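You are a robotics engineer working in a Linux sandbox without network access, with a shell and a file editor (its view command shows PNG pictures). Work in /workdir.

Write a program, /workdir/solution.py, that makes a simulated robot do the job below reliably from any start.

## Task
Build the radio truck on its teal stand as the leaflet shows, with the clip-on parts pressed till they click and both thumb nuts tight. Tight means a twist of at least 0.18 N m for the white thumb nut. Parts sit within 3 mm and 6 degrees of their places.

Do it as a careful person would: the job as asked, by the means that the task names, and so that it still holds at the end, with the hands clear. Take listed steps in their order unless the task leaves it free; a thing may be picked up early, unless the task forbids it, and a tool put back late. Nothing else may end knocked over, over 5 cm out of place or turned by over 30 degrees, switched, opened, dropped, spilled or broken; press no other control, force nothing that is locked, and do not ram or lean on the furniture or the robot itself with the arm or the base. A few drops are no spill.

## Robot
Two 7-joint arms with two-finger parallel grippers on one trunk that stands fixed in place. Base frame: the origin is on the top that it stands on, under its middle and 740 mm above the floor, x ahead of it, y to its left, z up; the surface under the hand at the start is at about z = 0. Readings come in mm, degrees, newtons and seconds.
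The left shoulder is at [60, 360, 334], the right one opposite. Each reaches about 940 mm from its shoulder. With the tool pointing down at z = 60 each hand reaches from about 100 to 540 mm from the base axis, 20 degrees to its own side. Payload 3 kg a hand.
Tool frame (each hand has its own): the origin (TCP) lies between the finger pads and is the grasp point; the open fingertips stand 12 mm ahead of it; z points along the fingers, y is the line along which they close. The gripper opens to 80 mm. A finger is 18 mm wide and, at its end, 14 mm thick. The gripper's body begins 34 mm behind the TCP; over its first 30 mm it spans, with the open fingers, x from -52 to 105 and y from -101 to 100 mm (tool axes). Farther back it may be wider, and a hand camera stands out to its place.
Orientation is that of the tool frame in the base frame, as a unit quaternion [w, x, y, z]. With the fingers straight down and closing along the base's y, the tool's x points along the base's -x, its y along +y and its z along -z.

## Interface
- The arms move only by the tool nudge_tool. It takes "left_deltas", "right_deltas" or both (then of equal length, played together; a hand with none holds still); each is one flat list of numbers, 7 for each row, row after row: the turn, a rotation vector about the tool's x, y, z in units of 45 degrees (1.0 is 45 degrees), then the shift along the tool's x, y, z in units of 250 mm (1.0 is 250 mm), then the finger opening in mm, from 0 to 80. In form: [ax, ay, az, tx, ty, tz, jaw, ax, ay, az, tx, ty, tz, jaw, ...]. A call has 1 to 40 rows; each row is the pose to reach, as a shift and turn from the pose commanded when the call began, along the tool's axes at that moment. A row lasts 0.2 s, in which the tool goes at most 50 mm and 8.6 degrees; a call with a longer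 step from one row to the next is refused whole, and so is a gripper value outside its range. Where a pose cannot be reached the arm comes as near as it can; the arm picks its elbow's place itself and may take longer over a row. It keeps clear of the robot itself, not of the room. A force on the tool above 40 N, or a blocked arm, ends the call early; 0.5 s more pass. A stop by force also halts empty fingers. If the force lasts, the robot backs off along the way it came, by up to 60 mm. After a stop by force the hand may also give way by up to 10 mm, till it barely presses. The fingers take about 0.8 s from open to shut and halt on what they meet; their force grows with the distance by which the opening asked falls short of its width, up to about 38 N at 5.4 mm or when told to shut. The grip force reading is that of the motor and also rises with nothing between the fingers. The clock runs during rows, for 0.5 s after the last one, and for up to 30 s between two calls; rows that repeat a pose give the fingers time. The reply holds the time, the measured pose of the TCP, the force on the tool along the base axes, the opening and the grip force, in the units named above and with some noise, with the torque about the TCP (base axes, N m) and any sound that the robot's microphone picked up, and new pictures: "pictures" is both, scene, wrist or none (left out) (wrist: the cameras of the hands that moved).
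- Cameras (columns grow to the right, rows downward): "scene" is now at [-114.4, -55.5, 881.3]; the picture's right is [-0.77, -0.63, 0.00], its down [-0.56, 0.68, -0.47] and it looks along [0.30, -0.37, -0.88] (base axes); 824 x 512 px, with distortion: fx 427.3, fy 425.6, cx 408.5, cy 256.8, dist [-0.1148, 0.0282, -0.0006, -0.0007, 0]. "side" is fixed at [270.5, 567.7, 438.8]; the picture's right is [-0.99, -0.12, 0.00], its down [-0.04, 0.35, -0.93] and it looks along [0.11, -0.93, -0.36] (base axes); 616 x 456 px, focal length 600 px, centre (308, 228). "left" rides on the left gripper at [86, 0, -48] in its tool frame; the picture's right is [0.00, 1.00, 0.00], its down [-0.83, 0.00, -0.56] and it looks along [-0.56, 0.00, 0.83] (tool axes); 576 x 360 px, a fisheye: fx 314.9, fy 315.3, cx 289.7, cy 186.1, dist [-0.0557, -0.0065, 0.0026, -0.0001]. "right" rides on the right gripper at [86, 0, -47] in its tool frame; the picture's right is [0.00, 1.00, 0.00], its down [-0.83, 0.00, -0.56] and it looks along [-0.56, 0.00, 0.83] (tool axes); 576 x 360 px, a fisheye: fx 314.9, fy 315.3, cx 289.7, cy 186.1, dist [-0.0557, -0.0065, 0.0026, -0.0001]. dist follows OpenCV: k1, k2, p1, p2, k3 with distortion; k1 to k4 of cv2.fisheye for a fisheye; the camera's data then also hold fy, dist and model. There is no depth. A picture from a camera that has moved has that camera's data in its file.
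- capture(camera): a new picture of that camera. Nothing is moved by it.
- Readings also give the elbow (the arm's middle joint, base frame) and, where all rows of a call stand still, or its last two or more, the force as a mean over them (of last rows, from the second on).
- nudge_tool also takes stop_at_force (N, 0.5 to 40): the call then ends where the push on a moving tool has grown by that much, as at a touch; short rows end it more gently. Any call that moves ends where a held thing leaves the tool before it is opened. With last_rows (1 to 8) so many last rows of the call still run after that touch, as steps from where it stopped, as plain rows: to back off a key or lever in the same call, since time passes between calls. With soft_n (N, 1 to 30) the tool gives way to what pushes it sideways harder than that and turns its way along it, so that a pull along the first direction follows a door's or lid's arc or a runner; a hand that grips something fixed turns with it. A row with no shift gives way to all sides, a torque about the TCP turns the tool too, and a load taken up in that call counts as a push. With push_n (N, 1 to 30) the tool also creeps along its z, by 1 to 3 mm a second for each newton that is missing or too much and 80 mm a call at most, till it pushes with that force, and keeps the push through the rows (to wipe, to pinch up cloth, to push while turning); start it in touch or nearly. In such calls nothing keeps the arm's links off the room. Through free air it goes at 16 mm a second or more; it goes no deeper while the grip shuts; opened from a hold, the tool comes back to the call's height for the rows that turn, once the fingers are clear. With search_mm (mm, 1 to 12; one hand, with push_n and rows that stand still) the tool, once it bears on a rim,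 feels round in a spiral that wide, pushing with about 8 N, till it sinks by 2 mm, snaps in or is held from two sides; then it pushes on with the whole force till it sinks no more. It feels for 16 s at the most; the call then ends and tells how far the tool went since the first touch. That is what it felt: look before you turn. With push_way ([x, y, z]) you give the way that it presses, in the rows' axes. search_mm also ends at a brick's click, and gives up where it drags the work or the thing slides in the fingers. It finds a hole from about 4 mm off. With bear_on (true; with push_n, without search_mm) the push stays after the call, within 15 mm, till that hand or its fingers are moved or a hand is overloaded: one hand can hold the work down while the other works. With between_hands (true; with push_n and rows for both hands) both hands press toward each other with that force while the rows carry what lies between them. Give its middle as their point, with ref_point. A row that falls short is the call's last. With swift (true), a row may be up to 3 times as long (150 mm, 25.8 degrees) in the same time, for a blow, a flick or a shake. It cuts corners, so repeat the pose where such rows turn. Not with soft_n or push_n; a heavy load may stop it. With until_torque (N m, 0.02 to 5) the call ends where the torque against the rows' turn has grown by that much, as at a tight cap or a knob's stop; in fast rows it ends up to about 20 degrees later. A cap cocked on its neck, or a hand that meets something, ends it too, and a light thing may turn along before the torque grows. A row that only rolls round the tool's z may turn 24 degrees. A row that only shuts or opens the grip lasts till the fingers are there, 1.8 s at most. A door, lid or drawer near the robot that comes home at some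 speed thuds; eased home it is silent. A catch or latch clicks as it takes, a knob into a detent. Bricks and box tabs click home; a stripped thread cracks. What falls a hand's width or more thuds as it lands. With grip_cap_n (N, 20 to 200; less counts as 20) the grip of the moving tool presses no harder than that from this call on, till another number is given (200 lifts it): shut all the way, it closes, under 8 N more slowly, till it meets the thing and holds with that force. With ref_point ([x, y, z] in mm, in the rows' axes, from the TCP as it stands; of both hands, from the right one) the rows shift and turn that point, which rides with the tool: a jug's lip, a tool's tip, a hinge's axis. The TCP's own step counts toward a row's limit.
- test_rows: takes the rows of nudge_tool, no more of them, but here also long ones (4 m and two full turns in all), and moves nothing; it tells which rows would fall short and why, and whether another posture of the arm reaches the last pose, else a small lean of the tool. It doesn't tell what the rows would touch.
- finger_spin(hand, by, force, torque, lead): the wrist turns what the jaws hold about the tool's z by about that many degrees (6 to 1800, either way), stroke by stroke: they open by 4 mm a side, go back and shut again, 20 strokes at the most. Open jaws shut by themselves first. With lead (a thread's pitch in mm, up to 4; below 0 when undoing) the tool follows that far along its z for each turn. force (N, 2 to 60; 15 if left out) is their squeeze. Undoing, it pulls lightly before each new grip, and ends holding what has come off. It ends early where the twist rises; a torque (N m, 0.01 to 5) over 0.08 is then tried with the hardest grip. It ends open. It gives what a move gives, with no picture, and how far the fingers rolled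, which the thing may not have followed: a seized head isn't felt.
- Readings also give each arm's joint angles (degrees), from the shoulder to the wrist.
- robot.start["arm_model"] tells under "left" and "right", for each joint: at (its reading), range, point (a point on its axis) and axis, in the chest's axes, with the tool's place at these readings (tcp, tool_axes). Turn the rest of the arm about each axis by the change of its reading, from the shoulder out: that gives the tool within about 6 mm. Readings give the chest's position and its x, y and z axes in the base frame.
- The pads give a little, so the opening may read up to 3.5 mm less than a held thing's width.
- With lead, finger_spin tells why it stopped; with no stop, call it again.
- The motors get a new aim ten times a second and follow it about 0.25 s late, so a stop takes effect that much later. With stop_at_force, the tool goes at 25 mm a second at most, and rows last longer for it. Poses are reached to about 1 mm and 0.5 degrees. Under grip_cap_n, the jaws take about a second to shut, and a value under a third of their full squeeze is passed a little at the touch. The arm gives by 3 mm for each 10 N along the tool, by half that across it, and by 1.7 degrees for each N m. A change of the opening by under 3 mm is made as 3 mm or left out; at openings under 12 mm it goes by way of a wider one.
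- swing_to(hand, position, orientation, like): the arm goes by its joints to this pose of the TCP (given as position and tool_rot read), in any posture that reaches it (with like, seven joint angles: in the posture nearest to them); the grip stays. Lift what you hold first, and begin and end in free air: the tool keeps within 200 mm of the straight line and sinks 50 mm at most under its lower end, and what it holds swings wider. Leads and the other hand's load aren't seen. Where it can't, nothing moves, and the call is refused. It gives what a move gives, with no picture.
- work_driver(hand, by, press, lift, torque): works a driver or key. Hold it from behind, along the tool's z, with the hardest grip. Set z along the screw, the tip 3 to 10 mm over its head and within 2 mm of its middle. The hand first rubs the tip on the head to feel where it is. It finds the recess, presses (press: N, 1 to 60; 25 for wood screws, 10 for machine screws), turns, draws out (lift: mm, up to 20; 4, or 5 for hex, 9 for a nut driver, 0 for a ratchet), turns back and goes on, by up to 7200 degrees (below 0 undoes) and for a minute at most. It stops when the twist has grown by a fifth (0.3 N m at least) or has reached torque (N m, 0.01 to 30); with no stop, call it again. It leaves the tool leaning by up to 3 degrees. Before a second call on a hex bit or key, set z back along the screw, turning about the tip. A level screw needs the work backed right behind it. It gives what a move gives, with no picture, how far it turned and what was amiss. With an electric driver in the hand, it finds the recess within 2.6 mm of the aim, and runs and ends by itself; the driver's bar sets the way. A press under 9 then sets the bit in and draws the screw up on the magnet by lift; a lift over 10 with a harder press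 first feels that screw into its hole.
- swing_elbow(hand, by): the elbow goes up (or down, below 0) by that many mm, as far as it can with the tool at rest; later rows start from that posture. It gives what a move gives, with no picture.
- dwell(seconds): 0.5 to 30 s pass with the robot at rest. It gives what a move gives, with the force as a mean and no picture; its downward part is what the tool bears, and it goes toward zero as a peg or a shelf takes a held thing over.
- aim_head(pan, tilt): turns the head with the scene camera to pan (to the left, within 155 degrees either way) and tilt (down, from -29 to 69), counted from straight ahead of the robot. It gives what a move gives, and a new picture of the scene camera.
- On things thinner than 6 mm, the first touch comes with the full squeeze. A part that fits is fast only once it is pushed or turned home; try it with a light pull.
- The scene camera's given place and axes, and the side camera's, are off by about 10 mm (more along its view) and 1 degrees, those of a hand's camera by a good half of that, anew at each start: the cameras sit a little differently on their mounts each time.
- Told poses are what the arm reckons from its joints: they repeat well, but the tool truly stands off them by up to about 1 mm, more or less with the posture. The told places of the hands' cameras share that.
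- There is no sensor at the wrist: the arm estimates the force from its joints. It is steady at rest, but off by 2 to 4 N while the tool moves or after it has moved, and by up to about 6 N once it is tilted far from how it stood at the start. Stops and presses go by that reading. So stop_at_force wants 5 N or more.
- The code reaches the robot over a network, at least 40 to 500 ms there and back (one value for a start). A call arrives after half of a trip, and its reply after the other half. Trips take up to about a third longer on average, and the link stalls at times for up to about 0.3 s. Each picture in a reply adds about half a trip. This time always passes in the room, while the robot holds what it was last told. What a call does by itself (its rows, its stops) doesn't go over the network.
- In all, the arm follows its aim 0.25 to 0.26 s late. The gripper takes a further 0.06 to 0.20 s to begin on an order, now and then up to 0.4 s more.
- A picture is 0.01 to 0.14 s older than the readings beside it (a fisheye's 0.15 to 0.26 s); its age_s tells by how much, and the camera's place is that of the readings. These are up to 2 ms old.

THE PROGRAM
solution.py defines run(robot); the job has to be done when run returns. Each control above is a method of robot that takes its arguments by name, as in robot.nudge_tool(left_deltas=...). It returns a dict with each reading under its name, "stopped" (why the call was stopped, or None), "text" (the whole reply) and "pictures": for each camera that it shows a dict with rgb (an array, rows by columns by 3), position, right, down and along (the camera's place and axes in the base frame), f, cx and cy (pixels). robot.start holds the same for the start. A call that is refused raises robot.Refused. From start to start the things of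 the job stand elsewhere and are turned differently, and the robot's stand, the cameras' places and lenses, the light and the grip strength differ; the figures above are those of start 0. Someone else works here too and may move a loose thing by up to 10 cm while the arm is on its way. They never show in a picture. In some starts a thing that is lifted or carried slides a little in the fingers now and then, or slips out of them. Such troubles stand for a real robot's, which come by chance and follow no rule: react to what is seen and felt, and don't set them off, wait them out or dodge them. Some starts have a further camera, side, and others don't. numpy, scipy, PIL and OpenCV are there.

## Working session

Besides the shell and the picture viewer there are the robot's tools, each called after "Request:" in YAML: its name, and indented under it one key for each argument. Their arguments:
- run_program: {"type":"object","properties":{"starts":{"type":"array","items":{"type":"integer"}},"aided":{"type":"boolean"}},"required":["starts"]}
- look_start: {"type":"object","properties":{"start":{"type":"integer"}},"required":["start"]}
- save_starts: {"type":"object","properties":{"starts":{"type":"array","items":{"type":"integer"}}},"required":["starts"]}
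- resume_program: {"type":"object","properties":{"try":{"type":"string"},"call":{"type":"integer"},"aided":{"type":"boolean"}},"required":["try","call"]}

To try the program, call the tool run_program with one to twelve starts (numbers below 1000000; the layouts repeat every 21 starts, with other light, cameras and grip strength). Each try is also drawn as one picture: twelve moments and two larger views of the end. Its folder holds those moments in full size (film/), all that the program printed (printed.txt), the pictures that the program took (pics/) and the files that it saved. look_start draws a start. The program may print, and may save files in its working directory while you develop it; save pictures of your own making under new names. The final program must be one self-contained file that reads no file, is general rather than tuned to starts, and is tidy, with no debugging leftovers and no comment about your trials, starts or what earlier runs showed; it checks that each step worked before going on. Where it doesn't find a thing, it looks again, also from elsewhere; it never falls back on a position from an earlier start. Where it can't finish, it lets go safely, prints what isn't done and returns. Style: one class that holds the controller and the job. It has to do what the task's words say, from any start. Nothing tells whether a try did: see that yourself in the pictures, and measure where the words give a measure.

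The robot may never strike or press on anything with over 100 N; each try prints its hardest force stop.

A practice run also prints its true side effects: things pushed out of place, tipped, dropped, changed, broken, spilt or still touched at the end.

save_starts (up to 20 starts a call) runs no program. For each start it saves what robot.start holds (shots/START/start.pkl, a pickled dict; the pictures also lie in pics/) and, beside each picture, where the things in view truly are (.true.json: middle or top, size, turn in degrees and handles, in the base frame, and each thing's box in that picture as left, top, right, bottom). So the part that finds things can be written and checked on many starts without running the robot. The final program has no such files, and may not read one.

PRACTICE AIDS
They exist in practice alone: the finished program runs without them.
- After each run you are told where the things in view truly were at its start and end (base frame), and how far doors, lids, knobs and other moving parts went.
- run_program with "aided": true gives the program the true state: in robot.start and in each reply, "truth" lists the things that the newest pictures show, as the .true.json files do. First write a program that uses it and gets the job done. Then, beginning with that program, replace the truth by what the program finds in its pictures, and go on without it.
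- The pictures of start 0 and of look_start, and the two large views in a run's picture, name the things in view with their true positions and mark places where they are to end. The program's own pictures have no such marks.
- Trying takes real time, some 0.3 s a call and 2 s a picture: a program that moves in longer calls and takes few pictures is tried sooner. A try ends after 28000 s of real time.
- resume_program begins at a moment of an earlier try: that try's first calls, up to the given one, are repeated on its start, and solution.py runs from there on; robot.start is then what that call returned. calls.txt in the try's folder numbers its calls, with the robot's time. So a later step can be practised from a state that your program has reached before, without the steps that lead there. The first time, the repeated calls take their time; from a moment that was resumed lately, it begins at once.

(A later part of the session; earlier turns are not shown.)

Request:
run_program:
  starts: [3,5,6,7,9,10,11,12]

```text
start 3: the program ran to its end; ended at 153 s after 86 calls; force stops 0; side effects: none; picture: runs/058_start3/film.png
truly, at the start (base frame, mm): truck chassis middle [255.0, -206.0, 33.0], turned 89.0 degrees; truck battery middle [454.0, -135.0, 9.0], turned 172.0 degrees; plain axle middle [510.0, 281.0, 27.0], turned 166.0 degrees; geared axle middle [220.0, 255.0, 27.0], turned 111.0 degrees; truck body middle [352.0, -249.0, 18.0], turned -96.0 degrees; spare wheel middle [393.0, 221.0, 9.0], turned 73.0 degrees; truck motor middle [87.0, 35.0, 10.0], turned -165.0 degrees; radio receiver middle [471.0, 98.0, 8.0], turned -148.0 degrees; truck bumper middle [488.0, -226.0, 7.0], turned 163.0 degrees; bull bar middle [422.0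, -440.0, 13.0], turned 18.0 degrees; white thumb nut middle [113.0, -71.0, 7.0], turned -133.0 degrees; white thumb nut middle [388.0, 154.0, 7.0], turned 152.0 degrees; truck seat middle [339.0, -95.0, 17.0], turned 25.0 degrees; roll bar middle [452.0, -49.0, 6.0], turned -119.0 degrees; truck aerial middle [359.0, 88.0, 46.0], turned -95.0 degrees; exhaust stack middle [112.0, -168.0, 7.0], turned -55.0 degrees
truly, at the end (base frame, mm): truck chassis middle [255.0, -206.0, 33.0], turned 89.0 degrees; truck battery middle [454.0, -135.0, 9.0], turned 172.0 degrees; plain axle middle [510.0, 281.0, 27.0], turned 166.0 degrees; geared axle middle [220.0, 255.0, 27.0], turned 111.0 degrees; truck body middle [352.0, -249.0, 18.0], turned -96.0 degrees; spare wheel middle [393.0, 221.0, 9.0], turned 73.0 degrees; truck motor middle [87.0, 35.0, 10.0], turned -165.0 degrees; radio receiver middle [471.0, 98.0, 8.0], turned -148.0 degrees; truck bumper middle [488.0, -226.0, 7.0], turned 163.0 degrees; bull bar middle [422.0, -440.0, 13.0], turned 18.0 degrees; white thumb nut middle [113.0, -71.0, 7.0], turned -133.0 degrees; white thumb nut middle [388.0, 154.0, 7.0], turned 152.0 degrees; truck seat middle [339.0, -95.0, 17.0], turned 25.0 degrees; roll bar middle [452.0, -49.0, 6.0], turned -119.0 degrees; truck aerial middle [359.0, 88.0, 46.0], turned -95.0 degrees; exhaust stack middle [112.0, -168.0, 7.0], turned -55.0 degrees
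calls 86 70 s cpu 6 MB 280

start 5: the program ran to its end; ended at 220 s after 124 calls; force stops 0; side effects: none; picture: runs/058_start5/film.png
truly, at the start (base frame, mm): truck chassis middle [196.0, -569.0, 33.0], turned 93.0 degrees; truck battery middle [383.0, -135.0, 9.0], turned -69.0 degrees; plain axle middle [283.0, -15.0, 27.0], turned 117.0 degrees; geared axle middle [158.0, 49.0, 27.0], turned -22.0 degrees; truck body middle [286.0, -488.0, 18.0], turned -86.0 degrees; spare wheel middle [410.0, 3.0, 9.0], turned -165.0 degrees; truck motor middle [431.0, 75.0, 10.0], turned -73.0 degrees; radio receiver middle [188.0, -214.0, 8.0], turned 111.0 degrees; truck bumper middle [114.0, -198.0, 7.0], turned 174.0 degrees; bull bar middle [247.0, -304.0, 13.0], turned 80.0 degrees; white thumb nut middle [434.0, -273.0, 7.0], turned -2.0 degrees; white thumb nut middle [214.0, -366.0, 7.0], turned 29.0 degrees; truck seat middle [476.0, -444.0, 17.0], turned 136.0 degrees; roll bar middle [119.0, -77.0, 6.0], turned 80.0 degrees; truck aerial middle [486.0, 7.0, 46.0], turned -85.0 degrees; exhaust stack middle [381.0, -349.0, 7.0], turned -49.0 degrees
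truly, at the end (base frame, mm): truck chassis middle [196.0, -569.0, 33.0], turned 93.0 degrees; truck battery middle [383.0, -135.0, 9.0], turned -69.0 degrees; plain axle middle [283.0, -15.0, 27.0], turned 117.0 degrees; geared axle middle [158.0, 49.0, 27.0], turned -22.0 degrees; truck body middle [286.0, -488.0, 18.0], turned -86.0 degrees; spare wheel middle [410.0, 3.0, 9.0], turned -165.0 degrees; truck motor middle [431.0, 75.0, 10.0], turned -73.0 degrees; radio receiver middle [188.0, -214.0, 8.0], turned 111.0 degrees; truck bumper middle [114.0, -198.0, 7.0], turned 174.0 degrees; bull bar middle [247.0, -304.0, 13.0], turned 80.0 degrees; white thumb nut middle [434.0, -273.0, 7.0], turned -2.0 degrees; white thumb nut middle [214.0, -366.0, 7.0], turned 29.0 degrees; truck seat middle [476.0, -444.0, 17.0], turned 136.0 degrees; roll bar middle [119.0, -77.0, 6.0], turned 80.0 degrees; truck aerial middle [486.0, 7.0, 46.0], turned -85.0 degrees; exhaust stack middle [381.0, -349.0, 7.0], turned -49.0 degrees
calls 124 100 s cpu 9 MB 311

start 6: the program ran to its end; ended at 166 s after 89 calls; force stops 0; side effects: none; picture: runs/058_start6/film.png
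truly, at the start (base frame, mm): truck chassis middle [202.0, -655.0, 33.0], turned 96.0 degrees; truck battery middle [153.0, 54.0, 9.0], turned -68.0 degrees; plain axle middle [433.0, 15.0, 27.0], turned 47.0 degrees; geared axle middle [15.0, -164.0, 27.0], turned 133.0 degrees; truck body middle [291.0, -527.0, 18.0], turned -92.0 degrees; spare wheel middle [282.0, -54.0, 9.0], turned -122.0 degrees; truck motor middle [369.0, -346.0, 10.0], turned 140.0 degrees; radio receiver middle [427.0, -251.0, 8.0], turned 105.0 degrees; truck bumper middle [161.0, -99.0, 7.0], turned 176.0 degrees; bull bar middle [395.0, -464.0, 13.0], turned 23.0 degrees; white thumb nut middle [99.0, -521.0, 7.0], turned 7.0 degrees; white thumb nut middle [178.0, -265.0, 7.0], turned -5.0 degrees; truck seat middle [402.0, -596.0, 17.0], turned -20.0 degrees; roll bar middle [397.0, -176.0, 6.0], turned -167.0 degrees; truck aerial middle [424.0, -117.0, 46.0], turned -94.0 degrees; exhaust stack middle [224.0, 51.0, 7.0], turned -130.0 degrees
truly, at the end (base frame, mm): truck chassis middle [202.0, -655.0, 33.0], turned 96.0 degrees; truck battery middle [153.0, 54.0, 9.0], turned -68.0 degrees; plain axle middle [433.0, 15.0, 27.0], turned 47.0 degrees; geared axle middle [15.0, -164.0, 27.0], turned 133.0 degrees; truck body middle [291.0, -527.0, 18.0], turned -92.0 degrees; spare wheel middle [282.0, -54.0, 9.0], turned -122.0 degrees; truck motor middle [369.0, -346.0, 10.0], turned 140.0 degrees; radio receiver middle [427.0, -251.0, 8.0], turned 105.0 degrees; truck bumper middle [161.0, -99.0, 7.0], turned 176.0 degrees; bull bar middle [395.0, -464.0, 13.0], turned 23.0 degrees; white thumb nut middle [99.0, -521.0, 7.0], turned 7.0 degrees; white thumb nut middle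 [178.0, -265.0, 7.0], turned -5.0 degrees; truck seat middle [402.0, -596.0, 17.0], turned -20.0 degrees; roll bar middle [397.0, -176.0, 6.0], turned -167.0 degrees; truck aerial middle [424.0, -117.0, 46.0], turned -94.0 degrees; exhaust stack middle [224.0, 51.0, 7.0], turned -130.0 degrees
calls 89 75 s cpu 6 MB 278

start 7: the program ran to its end; ended at 161 s after 88 calls; force stops 0; side effects: none; picture: runs/058_start7/film.png
truly, at the start (base frame, mm): truck chassis middle [221.0, -369.0, 33.0], turned 86.0 degrees; truck battery middle [457.0, -67.0, 9.0], turned 116.0 degrees; plain axle middle [297.0, 61.0, 27.0], turned -55.0 degrees; geared axle middle [132.0, -91.0, 27.0], turned 37.0 degrees; truck body middle [321.0, -264.0, 18.0], turned -79.0 degrees; spare wheel middle [230.0, 279.0, 9.0], turned -154.0 degrees; truck motor middle [422.0, 240.0, 10.0], turned -116.0 degrees; radio receiver middle [305.0, 182.0, 8.0], turned -38.0 degrees; truck bumper middle [580.0, -253.0, 7.0], turned -103.0 degrees; bull bar middle [261.0, -65.0, 13.0], turned -78.0 degrees; white thumb nut middle [197.0, 8.0, 7.0], turned 72.0 degrees; white thumb nut middle [78.0, 113.0, 7.0], turned -84.0 degrees; truck seat middle [406.0, -209.0, 17.0], turned -110.0 degrees; roll bar middle [439.0, 70.0, 6.0], turned -146.0 degrees; truck aerial middle [505.0, 93.0, 46.0], turned -93.0 degrees; exhaust stack middle [377.0, 190.0, 7.0], turned -35.0 degrees
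truly, at the end (base frame, mm): truck chassis middle [221.0, -369.0, 33.0], turned 86.0 degrees; truck battery middle [457.0, -67.0, 9.0], turned 116.0 degrees; plain axle middle [297.0, 61.0, 27.0], turned -55.0 degrees; geared axle middle [132.0, -91.0, 27.0], turned 37.0 degrees; truck body middle [321.0, -264.0, 18.0], turned -79.0 degrees; spare wheel middle [230.0, 279.0, 9.0], turned -154.0 degrees; truck motor middle [422.0, 240.0, 10.0], turned -116.0 degrees; radio receiver middle [305.0, 182.0, 8.0], turned -38.0 degrees; truck bumper middle [580.0, -253.0, 7.0], turned -103.0 degrees; bull bar middle [261.0, -65.0, 13.0], turned -78.0 degrees; white thumb nut middle [197.0, 8.0, 7.0], turned 72.0 degrees; white thumb nut middle [78.0, 113.0, 7.0], turned -84.0 degrees; truck seat middle [406.0, -209.0, 17.0], turned -110.0 degrees; roll bar middle [439.0, 70.0, 6.0], turned -146.0 degrees; truck aerial middle [505.0, 93.0, 46.0], turned -93.0 degrees; exhaust stack middle [377.0, 190.0, 7.0], turned -35.0 degrees
calls 88 72 s cpu 6 MB 280

start 9: the program ran to its end; ended at 166 s after 86 calls; force stops 0; side effects: none; picture: runs/058_start9/film.png
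truly, at the start (base frame, mm): truck chassis middle [205.0, -317.0, 33.0], turned -81.0 degrees; truck battery middle [422.0, 42.0, 9.0], turned 133.0 degrees; plain axle middle [120.0, 11.0, 27.0], turned -172.0 degrees; geared axle middle [316.0, 190.0, 27.0], turned 17.0 degrees; truck body middle [332.0, -323.0, 18.0], turned -91.0 degrees; spare wheel middle [221.0, 82.0, 9.0], turned -166.0 degrees; truck motor middle [594.0, 245.0, 10.0], turned 128.0 degrees; radio receiver middle [274.0, -85.0, 8.0], turned 102.0 degrees; truck bumper middle [467.0, -75.0, 7.0], turned -156.0 degrees; bull bar middle [154.0, -87.0, 13.0], turned -103.0 degrees; white thumb nut middle [23.0, -123.0, 7.0], turned 175.0 degrees; white thumb nut middle [487.0, -196.0, 7.0], turned -96.0 degrees; truck seat middle [429.0, -167.0, 17.0], turned -172.0 degrees; roll bar middle [421.0, 314.0, 6.0], turned -158.0 degrees; truck aerial middle [477.0, 157.0, 46.0], turned -107.0 degrees; exhaust stack middle [126.0, -139.0, 7.0], turned -6.0 degrees
truly, at the end (base frame, mm): truck chassis middle [205.0, -317.0, 33.0], turned -81.0 degrees; truck battery middle [422.0, 42.0, 9.0], turned 133.0 degrees; plain axle middle [120.0, 11.0, 27.0], turned -172.0 degrees; geared axle middle [316.0, 190.0, 27.0], turned 17.0 degrees; truck body middle [332.0, -323.0, 18.0], turned -91.0 degrees; spare wheel middle [221.0, 82.0, 9.0], turned -166.0 degrees; truck motor middle [594.0, 245.0, 10.0], turned 128.0 degrees; radio receiver middle [274.0, -85.0, 8.0], turned 102.0 degrees; truck bumper middle [467.0, -75.0, 7.0], turned -156.0 degrees; bull bar middle [154.0, -87.0, 13.0], turned -103.0 degrees; white thumb nut middle [23.0, -123.0, 7.0], turned 175.0 degrees; white thumb nut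 middle [487.0, -196.0, 7.0], turned -96.0 degrees; truck seat middle [429.0, -167.0, 17.0], turned -172.0 degrees; roll bar middle [421.0, 314.0, 6.0], turned -158.0 degrees; truck aerial middle [477.0, 157.0, 46.0], turned -107.0 degrees; exhaust stack middle [126.0, -139.0, 7.0], turned -6.0 degrees
calls 86 74 s cpu 6 MB 280

start 10: the program ran to its end; ended at 157 s after 89 calls; force stops 0; side effects: none; picture: runs/058_start10/film.png
truly, at the start (base frame, mm): truck chassis middle [247.0, -359.0, 33.0], turned -81.0 degrees; truck battery middle [477.0, 31.0, 9.0], turned 41.0 degrees; plain axle middle [358.0, 174.0, 27.0], turned 178.0 degrees; geared axle middle [119.0, 196.0, 27.0], turned 22.0 degrees; truck body middle [346.0, -268.0, 18.0], turned -91.0 degrees; spare wheel middle [500.0, 310.0, 9.0], turned -143.0 degrees; truck motor middle [283.0, 253.0, 10.0], turned 130.0 degrees; radio receiver middle [125.0, -32.0, 8.0], turned -87.0 degrees; truck bumper middle [499.0, -318.0, 7.0], turned 161.0 degrees; bull bar middle [431.0, -208.0, 13.0], turned 91.0 degrees; white thumb nut middle [446.0, -35.0, 7.0], turned 172.0 degrees; white thumb nut middle [16.0, -257.0, 7.0], turned 1.0 degrees; truck seat middle [325.0, -107.0, 17.0], turned -168.0 degrees; roll bar middle [250.0, -25.0, 6.0], turned -108.0 degrees; truck aerial middle [408.0, 260.0, 46.0], turned -88.0 degrees; exhaust stack middle [259.0, 156.0, 7.0], turned -38.0 degrees
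truly, at the end (base frame, mm): truck chassis middle [247.0, -359.0, 33.0], turned -81.0 degrees; truck battery middle [477.0, 31.0, 9.0], turned 41.0 degrees; plain axle middle [358.0, 174.0, 27.0], turned 178.0 degrees; geared axle middle [119.0, 196.0, 27.0], turned 22.0 degrees; truck body middle [346.0, -268.0, 18.0], turned -91.0 degrees; spare wheel middle [500.0, 310.0, 9.0], turned -143.0 degrees; truck motor middle [283.0, 253.0, 10.0], turned 130.0 degrees; radio receiver middle [125.0, -32.0, 8.0], turned -87.0 degrees; truck bumper middle [499.0, -318.0, 7.0], turned 161.0 degrees; bull bar middle [431.0, -208.0, 13.0], turned 91.0 degrees; white thumb nut middle [446.0, -35.0, 7.0], turned 172.0 degrees; white thumb nut middle [16.0, -257.0, 7.0], turned 1.0 degrees; truck seat middle [325.0, -107.0, 17.0], turned -168.0 degrees; roll bar middle [250.0, -25.0, 6.0], turned -108.0 degrees; truck aerial middle [408.0, 260.0, 46.0], turned -88.0 degrees; exhaust stack middle [259.0, 156.0, 7.0], turned -38.0 degrees
calls 89 71 s cpu 6 MB 279

start 11: the program ran to its end; ended at 164 s after 88 calls; force stops 0; side effects: none; picture: runs/058_start11/film.png
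truly, at the start (base frame, mm): truck chassis middle [224.0, -277.0, 33.0], turned -93.0 degrees; truck battery middle [404.0, 222.0, 9.0], turned 9.0 degrees; plain axle middle [250.0, 128.0, 27.0], turned -9.0 degrees; geared axle middle [241.0, 248.0, 27.0], turned -73.0 degrees; truck body middle [316.0, -307.0, 18.0], turned -86.0 degrees; spare wheel middle [485.0, 300.0, 9.0], turned 122.0 degrees; truck motor middle [365.0, 122.0, 10.0], turned -172.0 degrees; radio receiver middle [399.0, 56.0, 8.0], turned -30.0 degrees; truck bumper middle [453.0, -15.0, 7.0], turned 108.0 degrees; bull bar middle [582.0, -306.0, 13.0], turned -31.0 degrees; white thumb nut middle [121.0, -62.0, 7.0], turned 167.0 degrees; white thumb nut middle [132.0, -3.0, 7.0], turned -129.0 degrees; truck seat middle [353.0, -477.0, 17.0], turned 121.0 degrees; roll bar middle [221.0, -20.0, 6.0], turned 172.0 degrees; truck aerial middle [493.0, 156.0, 46.0], turned -96.0 degrees; exhaust stack middle [324.0, 272.0, 7.0], turned -89.0 degrees
truly, at the end (base frame, mm): truck chassis middle [224.0, -277.0, 33.0], turned -93.0 degrees; truck battery middle [404.0, 222.0, 9.0], turned 9.0 degrees; plain axle middle [250.0, 128.0, 27.0], turned -9.0 degrees; geared axle middle [241.0, 248.0, 27.0], turned -73.0 degrees; truck body middle [316.0, -307.0, 18.0], turned -86.0 degrees; spare wheel middle [485.0, 300.0, 9.0], turned 122.0 degrees; truck motor middle [365.0, 122.0, 10.0], turned -172.0 degrees; radio receiver middle [399.0, 56.0, 8.0], turned -30.0 degrees; truck bumper middle [453.0, -15.0, 7.0], turned 108.0 degrees; bull bar middle [582.0, -306.0, 13.0], turned -31.0 degrees; white thumb nut middle [121.0, -62.0, 7.0], turned 167.0 degrees; white thumb nut middle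 [132.0, -3.0, 7.0], turned -129.0 degrees; truck seat middle [353.0, -477.0, 17.0], turned 121.0 degrees; roll bar middle [221.0, -20.0, 6.0], turned 172.0 degrees; truck aerial middle [493.0, 156.0, 46.0], turned -96.0 degrees; exhaust stack middle [324.0, 272.0, 7.0], turned -89.0 degrees
calls 88 74 s cpu 6 MB 280

start 12: the program ran to its end; ended at 174 s after 90 calls; force stops 0; side effects: none; picture: runs/058_start12/film.png
truly, at the start (base frame, mm): truck chassis middle [240.0, -313.0, 33.0], turned 82.0 degrees; truck battery middle [497.0, 334.0, 9.0], turned 21.0 degrees; plain axle middle [152.0, 119.0, 27.0], turned -77.0 degrees; geared axle middle [375.0, 235.0, 27.0], turned 4.0 degrees; truck body middle [335.0, -289.0, 18.0], turned -90.0 degrees; spare wheel middle [413.0, 118.0, 9.0], turned 69.0 degrees; truck motor middle [422.0, 17.0, 10.0], turned 97.0 degrees; radio receiver middle [489.0, -186.0, 8.0], turned -170.0 degrees; truck bumper middle [276.0, 153.0, 7.0], turned 166.0 degrees; bull bar middle [82.0, -176.0, 13.0], turned -137.0 degrees; white thumb nut middle [134.0, 18.0, 7.0], turned -29.0 degrees; white thumb nut middle [174.0, -104.0, 7.0], turned 88.0 degrees; truck seat middle [226.0, -125.0, 17.0], turned 104.0 degrees; roll bar middle [437.0, -57.0, 6.0], turned 62.0 degrees; truck aerial middle [470.0, 227.0, 46.0], turned -68.0 degrees; exhaust stack middle [239.0, -28.0, 7.0], turned -141.0 degrees
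truly, at the end (base frame, mm): truck chassis middle [240.0, -313.0, 33.0], turned 82.0 degrees; truck battery middle [497.0, 334.0, 9.0], turned 21.0 degrees; plain axle middle [152.0, 119.0, 27.0], turned -77.0 degrees; geared axle middle [375.0, 235.0, 27.0], turned 4.0 degrees; truck body middle [335.0, -289.0, 18.0], turned -90.0 degrees; spare wheel middle [413.0, 118.0, 9.0], turned 69.0 degrees; truck motor middle [422.0, 17.0, 10.0], turned 97.0 degrees; radio receiver middle [489.0, -186.0, 8.0], turned -170.0 degrees; truck bumper middle [276.0, 153.0, 7.0], turned 166.0 degrees; bull bar middle [82.0, -176.0, 13.0], turned -137.0 degrees; white thumb nut middle [134.0, 18.0, 7.0], turned -29.0 degrees; white thumb nut middle [174.0, -104.0, 7.0], turned 88.0 degrees; truck seat middle [226.0, -125.0, 17.0], turned 104.0 degrees; roll bar middle [437.0, -57.0, 6.0], turned 62.0 degrees; truck aerial middle [470.0, 227.0, 46.0], turned -68.0 degrees; exhaust stack middle [239.0, -28.0, 7.0], turned -141.0 degrees
calls 90 75 s cpu 6 MB 280
```

Request:
run_program:
  starts: [4,13,14,15,16,17,18,19]
  aided: true

```text
start 4: the program ran to its end; ended at 155 s after 89 calls; force stops 0; side effects: none; picture: runs/059_start4/film.png
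truly, at the start (base frame, mm): truck chassis middle [166.0, -658.0, 33.0], turned 180.0 degrees; truck battery middle [265.0, -238.0, 9.0], turned -78.0 degrees; plain axle middle [115.0, -195.0, 27.0], turned -36.0 degrees; geared axle middle [153.0, -10.0, 27.0], turned -86.0 degrees; truck body middle [353.0, -592.0, 18.0], turned -88.0 degrees; spare wheel middle [356.0, -143.0, 9.0], turned -108.0 degrees; truck motor middle [311.0, -420.0, 10.0], turned 145.0 degrees; radio receiver middle [461.0, -269.0, 8.0], turned -38.0 degrees; truck bumper middle [436.0, -674.0, 7.0], turned 105.0 degrees; bull bar middle [455.0, -364.0, 13.0], turned 163.0 degrees; white thumb nut middle [267.0, -120.0, 7.0], turned 158.0 degrees; white thumb nut middle [178.0, -295.0, 7.0], turned -82.0 degrees; truck seat middle [392.0, -400.0, 17.0], turned -166.0 degrees; roll bar middle [269.0, -336.0, 9.0], turned 155.0 degrees; truck aerial middle [395.0, -39.0, 46.0], turned -95.0 degrees; exhaust stack middle [256.0, 3.0, 7.0], turned -177.0 degrees
truly, at the end (base frame, mm): truck chassis middle [166.0, -658.0, 33.0], turned 180.0 degrees; truck battery middle [265.0, -238.0, 9.0], turned -78.0 degrees; plain axle middle [115.0, -195.0, 27.0], turned -36.0 degrees; geared axle middle [153.0, -10.0, 27.0], turned -86.0 degrees; truck body middle [353.0, -592.0, 18.0], turned -88.0 degrees; spare wheel middle [356.0, -143.0, 9.0], turned -108.0 degrees; truck motor middle [311.0, -420.0, 10.0], turned 145.0 degrees; radio receiver middle [461.0, -269.0, 8.0], turned -38.0 degrees; truck bumper middle [436.0, -674.0, 7.0], turned 105.0 degrees; bull bar middle [455.0, -364.0, 13.0], turned 163.0 degrees; white thumb nut middle [267.0, -120.0, 7.0], turned 158.0 degrees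; white thumb nut middle [178.0, -295.0, 7.0], turned -82.0 degrees; truck seat middle [392.0, -400.0, 17.0], turned -166.0 degrees; roll bar middle [269.0, -336.0, 9.0], turned 155.0 degrees; truck aerial middle [395.0, -39.0, 46.0], turned -95.0 degrees; exhaust stack middle [256.0, 3.0, 7.0], turned -177.0 degrees
calls 89 73 s cpu 6 MB 276

start 13: the program ran to its end; ended at 162 s after 91 calls; force stops 0; side effects: none; picture: runs/059_start13/film.png
truly, at the start (base frame, mm): truck chassis middle [231.0, -329.0, 33.0], turned -91.0 degrees; truck battery middle [422.0, -165.0, 9.0], turned 52.0 degrees; plain axle middle [438.0, 19.0, 27.0], turned -91.0 degrees; geared axle middle [111.0, 129.0, 27.0], turned -174.0 degrees; truck body middle [334.0, -428.0, 18.0], turned -97.0 degrees; spare wheel middle [236.0, -23.0, 9.0], turned -18.0 degrees; truck motor middle [412.0, 107.0, 10.0], turned -92.0 degrees; radio receiver middle [64.0, -210.0, 8.0], turned -11.0 degrees; truck bumper middle [473.0, -283.0, 7.0], turned 168.0 degrees; bull bar middle [614.0, -448.0, 13.0], turned 132.0 degrees; white thumb nut middle [481.0, -117.0, 7.0], turned 28.0 degrees; white thumb nut middle [335.0, 66.0, 7.0], turned -137.0 degrees; truck seat middle [133.0, -242.0, 17.0], turned -156.0 degrees; roll bar middle [348.0, 168.0, 6.0], turned -6.0 degrees; truck aerial middle [454.0, 156.0, 46.0], turned -88.0 degrees; exhaust stack middle [276.0, 108.0, 7.0], turned 142.0 degrees
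truly, at the end (base frame, mm): truck chassis middle [231.0, -329.0, 33.0], turned -91.0 degrees; truck battery middle [422.0, -165.0, 9.0], turned 52.0 degrees; plain axle middle [438.0, 19.0, 27.0], turned -91.0 degrees; geared axle middle [111.0, 129.0, 27.0], turned -174.0 degrees; truck body middle [334.0, -428.0, 18.0], turned -97.0 degrees; spare wheel middle [236.0, -23.0, 9.0], turned -18.0 degrees; truck motor middle [412.0, 107.0, 10.0], turned -92.0 degrees; radio receiver middle [64.0, -210.0, 8.0], turned -11.0 degrees; truck bumper middle [473.0, -283.0, 7.0], turned 168.0 degrees; bull bar middle [614.0, -448.0, 13.0], turned 132.0 degrees; white thumb nut middle [481.0, -117.0, 7.0], turned 28.0 degrees; white thumb nut middle [335.0, 66.0, 7.0], turned -137.0 degrees; truck seat middle [133.0, -242.0, 17.0], turned -156.0 degrees; roll bar middle [348.0, 168.0, 6.0], turned -6.0 degrees; truck aerial middle [454.0, 156.0, 46.0], turned -88.0 degrees; exhaust stack middle [276.0, 108.0, 7.0], turned 142.0 degrees
calls 91 72 s cpu 6 MB 278

start 14: the program ran to its end; ended at 151 s after 89 calls; force stops 0; side effects: none; picture: runs/059_start14/film.png
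truly, at the start (base frame, mm): truck chassis middle [207.0, -367.0, 33.0], turned -89.0 degrees; truck battery middle [230.0, 4.0, 9.0], turned -120.0 degrees; plain axle middle [152.0, 147.0, 27.0], turned -75.0 degrees; geared axle middle [227.0, 248.0, 27.0], turned -103.0 degrees; truck body middle [351.0, -433.0, 18.0], turned 92.0 degrees; spare wheel middle [454.0, -148.0, 9.0], turned -150.0 degrees; truck motor middle [165.0, -3.0, 10.0], turned -135.0 degrees; radio receiver middle [473.0, 67.0, 8.0], turned 91.0 degrees; truck bumper middle [385.0, 130.0, 7.0], turned -21.0 degrees; bull bar middle [119.0, -156.0, 13.0], turned -68.0 degrees; white thumb nut middle [137.0, 64.0, 7.0], turned -40.0 degrees; white thumb nut middle [468.0, -24.0, 7.0], turned -145.0 degrees; truck seat middle [445.0, -262.0, 17.0], turned 69.0 degrees; roll bar middle [464.0, 195.0, 6.0], turned -109.0 degrees; truck aerial middle [496.0, 127.0, 46.0], turned -104.0 degrees; exhaust stack middle [310.0, 60.0, 7.0], turned 175.0 degrees
truly, at the end (base frame, mm): truck chassis middle [207.0, -367.0, 33.0], turned -89.0 degrees; truck battery middle [230.0, 4.0, 9.0], turned -120.0 degrees; plain axle middle [152.0, 147.0, 27.0], turned -75.0 degrees; geared axle middle [227.0, 248.0, 27.0], turned -103.0 degrees; truck body middle [351.0, -433.0, 18.0], turned 92.0 degrees; spare wheel middle [454.0, -148.0, 9.0], turned -150.0 degrees; truck motor middle [165.0, -3.0, 10.0], turned -135.0 degrees; radio receiver middle [473.0, 67.0, 8.0], turned 91.0 degrees; truck bumper middle [385.0, 130.0, 7.0], turned -21.0 degrees; bull bar middle [119.0, -156.0, 13.0], turned -68.0 degrees; white thumb nut middle [137.0, 64.0, 7.0], turned -40.0 degrees; white thumb nut middle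 [468.0, -24.0, 7.0], turned -145.0 degrees; truck seat middle [445.0, -262.0, 17.0], turned 69.0 degrees; roll bar middle [464.0, 195.0, 6.0], turned -109.0 degrees; truck aerial middle [496.0, 127.0, 46.0], turned -104.0 degrees; exhaust stack middle [310.0, 60.0, 7.0], turned 175.0 degrees
calls 89 73 s cpu 6 MB 280

start 15: the program ran to its end; ended at 160 s after 86 calls; force stops 0; side effects: none; picture: runs/059_start15/film.png
truly, at the start (base frame, mm): truck chassis middle [235.0, -394.0, 33.0], turned -91.0 degrees; truck battery middle [442.0, -383.0, 9.0], turned 1.0 degrees; plain axle middle [243.0, 163.0, 27.0], turned 0.0 degrees; geared axle middle [453.0, 249.0, 27.0], turned -36.0 degrees; truck body middle [335.0, -339.0, 18.0], turned -90.0 degrees; spare wheel middle [318.0, 102.0, 9.0], turned 2.0 degrees; truck motor middle [92.0, 189.0, 10.0], turned -112.0 degrees; radio receiver middle [242.0, -89.0, 8.0], turned 121.0 degrees; truck bumper middle [424.0, -43.0, 7.0], turned 64.0 degrees; bull bar middle [312.0, -177.0, 13.0], turned 92.0 degrees; white thumb nut middle [58.0, -142.0, 7.0], turned -18.0 degrees; white thumb nut middle [253.0, 23.0, 7.0], turned -78.0 degrees; truck seat middle [506.0, -240.0, 17.0], turned -176.0 degrees; roll bar middle [163.0, 154.0, 6.0], turned 170.0 degrees; truck aerial middle [417.0, 46.0, 46.0], turned -54.0 degrees; exhaust stack middle [426.0, -114.0, 7.0], turned -44.0 degrees
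truly, at the end (base frame, mm): truck chassis middle [235.0, -394.0, 33.0], turned -91.0 degrees; truck battery middle [442.0, -383.0, 9.0], turned 1.0 degrees; plain axle middle [243.0, 163.0, 27.0], turned 0.0 degrees; geared axle middle [453.0, 249.0, 27.0], turned -36.0 degrees; truck body middle [335.0, -339.0, 18.0], turned -90.0 degrees; spare wheel middle [318.0, 102.0, 9.0], turned 2.0 degrees; truck motor middle [92.0, 189.0, 10.0], turned -112.0 degrees; radio receiver middle [242.0, -89.0, 8.0], turned 121.0 degrees; truck bumper middle [424.0, -43.0, 7.0], turned 64.0 degrees; bull bar middle [312.0, -177.0, 13.0], turned 92.0 degrees; white thumb nut middle [58.0, -142.0, 7.0], turned -18.0 degrees; white thumb nut middle [253.0, 23.0, 7.0], turned -78.0 degrees; truck seat middle [506.0, -240.0, 17.0], turned -176.0 degrees; roll bar middle [163.0, 154.0, 6.0], turned 170.0 degrees; truck aerial middle [417.0, 46.0, 46.0], turned -54.0 degrees; exhaust stack middle [426.0, -114.0, 7.0], turned -44.0 degrees
calls 86 73 s cpu 6 MB 280

start 16: the program ran to its end; ended at 169 s after 88 calls; force stops 0; side effects: none; picture: runs/059_start16/film.png
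truly, at the start (base frame, mm): truck chassis middle [238.0, -389.0, 33.0], turned 88.0 degrees; truck battery middle [118.0, -103.0, 9.0], turned -162.0 degrees; plain axle middle [305.0, -81.0, 27.0], turned 23.0 degrees; geared axle middle [118.0, 87.0, 27.0], turned 61.0 degrees; truck body middle [382.0, -440.0, 18.0], turned -108.0 degrees; spare wheel middle [228.0, 32.0, 9.0], turned 92.0 degrees; truck motor middle [405.0, -109.0, 10.0], turned -127.0 degrees; radio receiver middle [153.0, -275.0, 8.0], turned 81.0 degrees; truck bumper middle [94.0, -213.0, 7.0], turned -130.0 degrees; bull bar middle [156.0, -521.0, 13.0], turned 27.0 degrees; white thumb nut middle [293.0, 63.0, 7.0], turned -112.0 degrees; white thumb nut middle [469.0, -173.0, 7.0], turned 52.0 degrees; truck seat middle [464.0, -285.0, 17.0], turned 129.0 degrees; roll bar middle [440.0, 52.0, 6.0], turned -141.0 degrees; truck aerial middle [368.0, 78.0, 46.0], turned -85.0 degrees; exhaust stack middle [379.0, -281.0, 7.0], turned -121.0 degrees
truly, at the end (base frame, mm): truck chassis middle [238.0, -389.0, 33.0], turned 88.0 degrees; truck battery middle [118.0, -103.0, 9.0], turned -162.0 degrees; plain axle middle [305.0, -81.0, 27.0], turned 23.0 degrees; geared axle middle [118.0, 87.0, 27.0], turned 61.0 degrees; truck body middle [382.0, -440.0, 18.0], turned -108.0 degrees; spare wheel middle [228.0, 32.0, 9.0], turned 92.0 degrees; truck motor middle [405.0, -109.0, 10.0], turned -127.0 degrees; radio receiver middle [153.0, -275.0, 8.0], turned 81.0 degrees; truck bumper middle [94.0, -213.0, 7.0], turned -130.0 degrees; bull bar middle [156.0, -521.0, 13.0], turned 27.0 degrees; white thumb nut middle [293.0, 63.0, 7.0], turned -112.0 degrees; white thumb nut middle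 [469.0, -173.0, 7.0], turned 52.0 degrees; truck seat middle [464.0, -285.0, 17.0], turned 129.0 degrees; roll bar middle [440.0, 52.0, 6.0], turned -141.0 degrees; truck aerial middle [368.0, 78.0, 46.0], turned -85.0 degrees; exhaust stack middle [379.0, -281.0, 7.0], turned -121.0 degrees
calls 88 74 s cpu 6 MB 278

start 17: the program ran to its end; ended at 167 s after 88 calls; force stops 0; side effects: none; picture: runs/059_start17/film.png
truly, at the start (base frame, mm): truck chassis middle [201.0, -204.0, 33.0], turned -106.0 degrees; truck battery middle [448.0, -68.0, 9.0], turned -159.0 degrees; plain axle middle [207.0, 171.0, 27.0], turned -135.0 degrees; geared axle middle [387.0, 282.0, 27.0], turned -91.0 degrees; truck body middle [324.0, -278.0, 18.0], turned -88.0 degrees; spare wheel middle [322.0, 183.0, 9.0], turned -76.0 degrees; truck motor middle [478.0, 67.0, 10.0], turned 27.0 degrees; radio receiver middle [417.0, -324.0, 8.0], turned -146.0 degrees; truck bumper middle [477.0, 132.0, 7.0], turned 144.0 degrees; bull bar middle [205.0, -26.0, 13.0], turned 77.0 degrees; white thumb nut middle [107.0, 133.0, 7.0], turned -34.0 degrees; white thumb nut middle [408.0, 83.0, 7.0], turned -102.0 degrees; truck seat middle [409.0, -163.0, 17.0], turned 172.0 degrees; roll bar middle [428.0, 8.0, 6.0], turned -19.0 degrees; truck aerial middle [448.0, 187.0, 46.0], turned -70.0 degrees; exhaust stack middle [104.0, -10.0, 7.0], turned 6.0 degrees
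truly, at the end (base frame, mm): truck chassis middle [201.0, -204.0, 33.0], turned -106.0 degrees; truck battery middle [448.0, -68.0, 9.0], turned -159.0 degrees; plain axle middle [207.0, 171.0, 27.0], turned -135.0 degrees; geared axle middle [387.0, 282.0, 27.0], turned -91.0 degrees; truck body middle [324.0, -278.0, 18.0], turned -88.0 degrees; spare wheel middle [322.0, 183.0, 9.0], turned -76.0 degrees; truck motor middle [478.0, 67.0, 10.0], turned 27.0 degrees; radio receiver middle [417.0, -324.0, 8.0], turned -146.0 degrees; truck bumper middle [477.0, 132.0, 7.0], turned 144.0 degrees; bull bar middle [205.0, -26.0, 13.0], turned 77.0 degrees; white thumb nut middle [107.0, 133.0, 7.0], turned -34.0 degrees; white thumb nut middle [408.0, 83.0, 7.0], turned -102.0 degrees; truck seat middle [409.0, -163.0, 17.0], turned 172.0 degrees; roll bar middle [428.0, 8.0, 6.0], turned -19.0 degrees; truck aerial middle [448.0, 187.0, 46.0], turned -70.0 degrees; exhaust stack middle [104.0, -10.0, 7.0], turned 6.0 degrees
calls 88 74 s cpu 6 MB 280

start 18: the program ran to its end; ended at 159 s after 87 calls; force stops 0; side effects: none; picture: runs/059_start18/film.png
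truly, at the start (base frame, mm): truck chassis middle [140.0, -143.0, 33.0], turned 59.0 degrees; truck battery middle [390.0, 34.0, 9.0], turned -126.0 degrees; plain axle middle [311.0, 294.0, 27.0], turned -175.0 degrees; geared axle middle [165.0, 223.0, 27.0], turned 112.0 degrees; truck body middle [325.0, -344.0, 18.0], turned 79.0 degrees; spare wheel middle [376.0, 111.0, 9.0], turned -9.0 degrees; truck motor middle [412.0, 178.0, 10.0], turned 22.0 degrees; radio receiver middle [449.0, 62.0, 8.0], turned 133.0 degrees; truck bumper middle [474.0, -26.0, 7.0], turned 7.0 degrees; bull bar middle [453.0, -222.0, 20.0], turned -72.0 degrees; white thumb nut middle [302.0, 121.0, 7.0], turned 35.0 degrees; white thumb nut middle [270.0, -89.0, 7.0], turned -57.0 degrees; truck seat middle [416.0, -145.0, 17.0], turned -133.0 degrees; roll bar middle [457.0, 278.0, 6.0], turned -152.0 degrees; truck aerial middle [468.0, 164.0, 46.0], turned -76.0 degrees; exhaust stack middle [290.0, -143.0, 7.0], turned 18.0 degrees
truly, at the end (base frame, mm): truck chassis middle [140.0, -143.0, 33.0], turned 59.0 degrees; truck battery middle [390.0, 34.0, 9.0], turned -126.0 degrees; plain axle middle [311.0, 294.0, 27.0], turned -175.0 degrees; geared axle middle [165.0, 223.0, 27.0], turned 112.0 degrees; truck body middle [325.0, -344.0, 18.0], turned 79.0 degrees; spare wheel middle [376.0, 111.0, 9.0], turned -9.0 degrees; truck motor middle [412.0, 178.0, 10.0], turned 22.0 degrees; radio receiver middle [449.0, 62.0, 8.0], turned 133.0 degrees; truck bumper middle [474.0, -26.0, 7.0], turned 7.0 degrees; bull bar middle [453.0, -222.0, 20.0], turned -72.0 degrees; white thumb nut middle [302.0, 121.0, 7.0], turned 35.0 degrees; white thumb nut middle [270.0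, -89.0, 7.0], turned -57.0 degrees; truck seat middle [416.0, -145.0, 17.0], turned -133.0 degrees; roll bar middle [457.0, 278.0, 6.0], turned -152.0 degrees; truck aerial middle [468.0, 164.0, 46.0], turned -76.0 degrees; exhaust stack middle [290.0, -143.0, 7.0], turned 18.0 degrees
calls 87 71 s cpu 6 MB 279

start 19: the program ran to its end; ended at 153 s after 86 calls; force stops 0; side effects: none; picture: runs/059_start19/film.png
truly, at the start (base frame, mm): truck chassis middle [101.0, -175.0, 33.0], turned -44.0 degrees; truck battery middle [550.0, 240.0, 9.0], turned -133.0 degrees; plain axle middle [285.0, 256.0, 27.0], turned -86.0 degrees; geared axle middle [121.0, 116.0, 27.0], turned -153.0 degrees; truck body middle [314.0, -388.0, 18.0], turned -65.0 degrees; spare wheel middle [402.0, 190.0, 9.0], turned 25.0 degrees; truck motor middle [259.0, -79.0, 10.0], turned -171.0 degrees; radio receiver middle [207.0, 137.0, 8.0], turned 101.0 degrees; truck bumper middle [327.0, 110.0, 7.0], turned -118.0 degrees; bull bar middle [183.0, -27.0, 13.0], turned 4.0 degrees; white thumb nut middle [355.0, -117.0, 7.0], turned 112.0 degrees; white thumb nut middle [449.0, -126.0, 7.0], turned -55.0 degrees; truck seat middle [459.0, -319.0, 17.0], turned -52.0 degrees; roll bar middle [427.0, 12.0, 6.0], turned -128.0 degrees; truck aerial middle [384.0, 87.0, 46.0], turned -116.0 degrees; exhaust stack middle [194.0, 263.0, 7.0], turned -89.0 degrees
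truly, at the end (base frame, mm): truck chassis middle [101.0, -175.0, 33.0], turned -44.0 degrees; truck battery middle [550.0, 240.0, 9.0], turned -133.0 degrees; plain axle middle [285.0, 256.0, 27.0], turned -86.0 degrees; geared axle middle [121.0, 116.0, 27.0], turned -153.0 degrees; truck body middle [314.0, -388.0, 18.0], turned -65.0 degrees; spare wheel middle [402.0, 190.0, 9.0], turned 25.0 degrees; truck motor middle [259.0, -79.0, 10.0], turned -171.0 degrees; radio receiver middle [207.0, 137.0, 8.0], turned 101.0 degrees; truck bumper middle [327.0, 110.0, 7.0], turned -118.0 degrees; bull bar middle [183.0, -27.0, 13.0], turned 4.0 degrees; white thumb nut middle [355.0, -117.0, 7.0], turned 112.0 degrees; white thumb nut middle [449.0, -126.0, 7.0], turned -55.0 degrees; truck seat middle [459.0, -319.0, 17.0], turned -52.0 degrees; roll bar middle [427.0, 12.0, 6.0], turned -128.0 degrees; truck aerial middle [384.0, 87.0, 46.0], turned -116.0 degrees; exhaust stack middle [194.0, 263.0, 7.0], turned -89.0 degrees
calls 86 72 s cpu 6 MB 278
```

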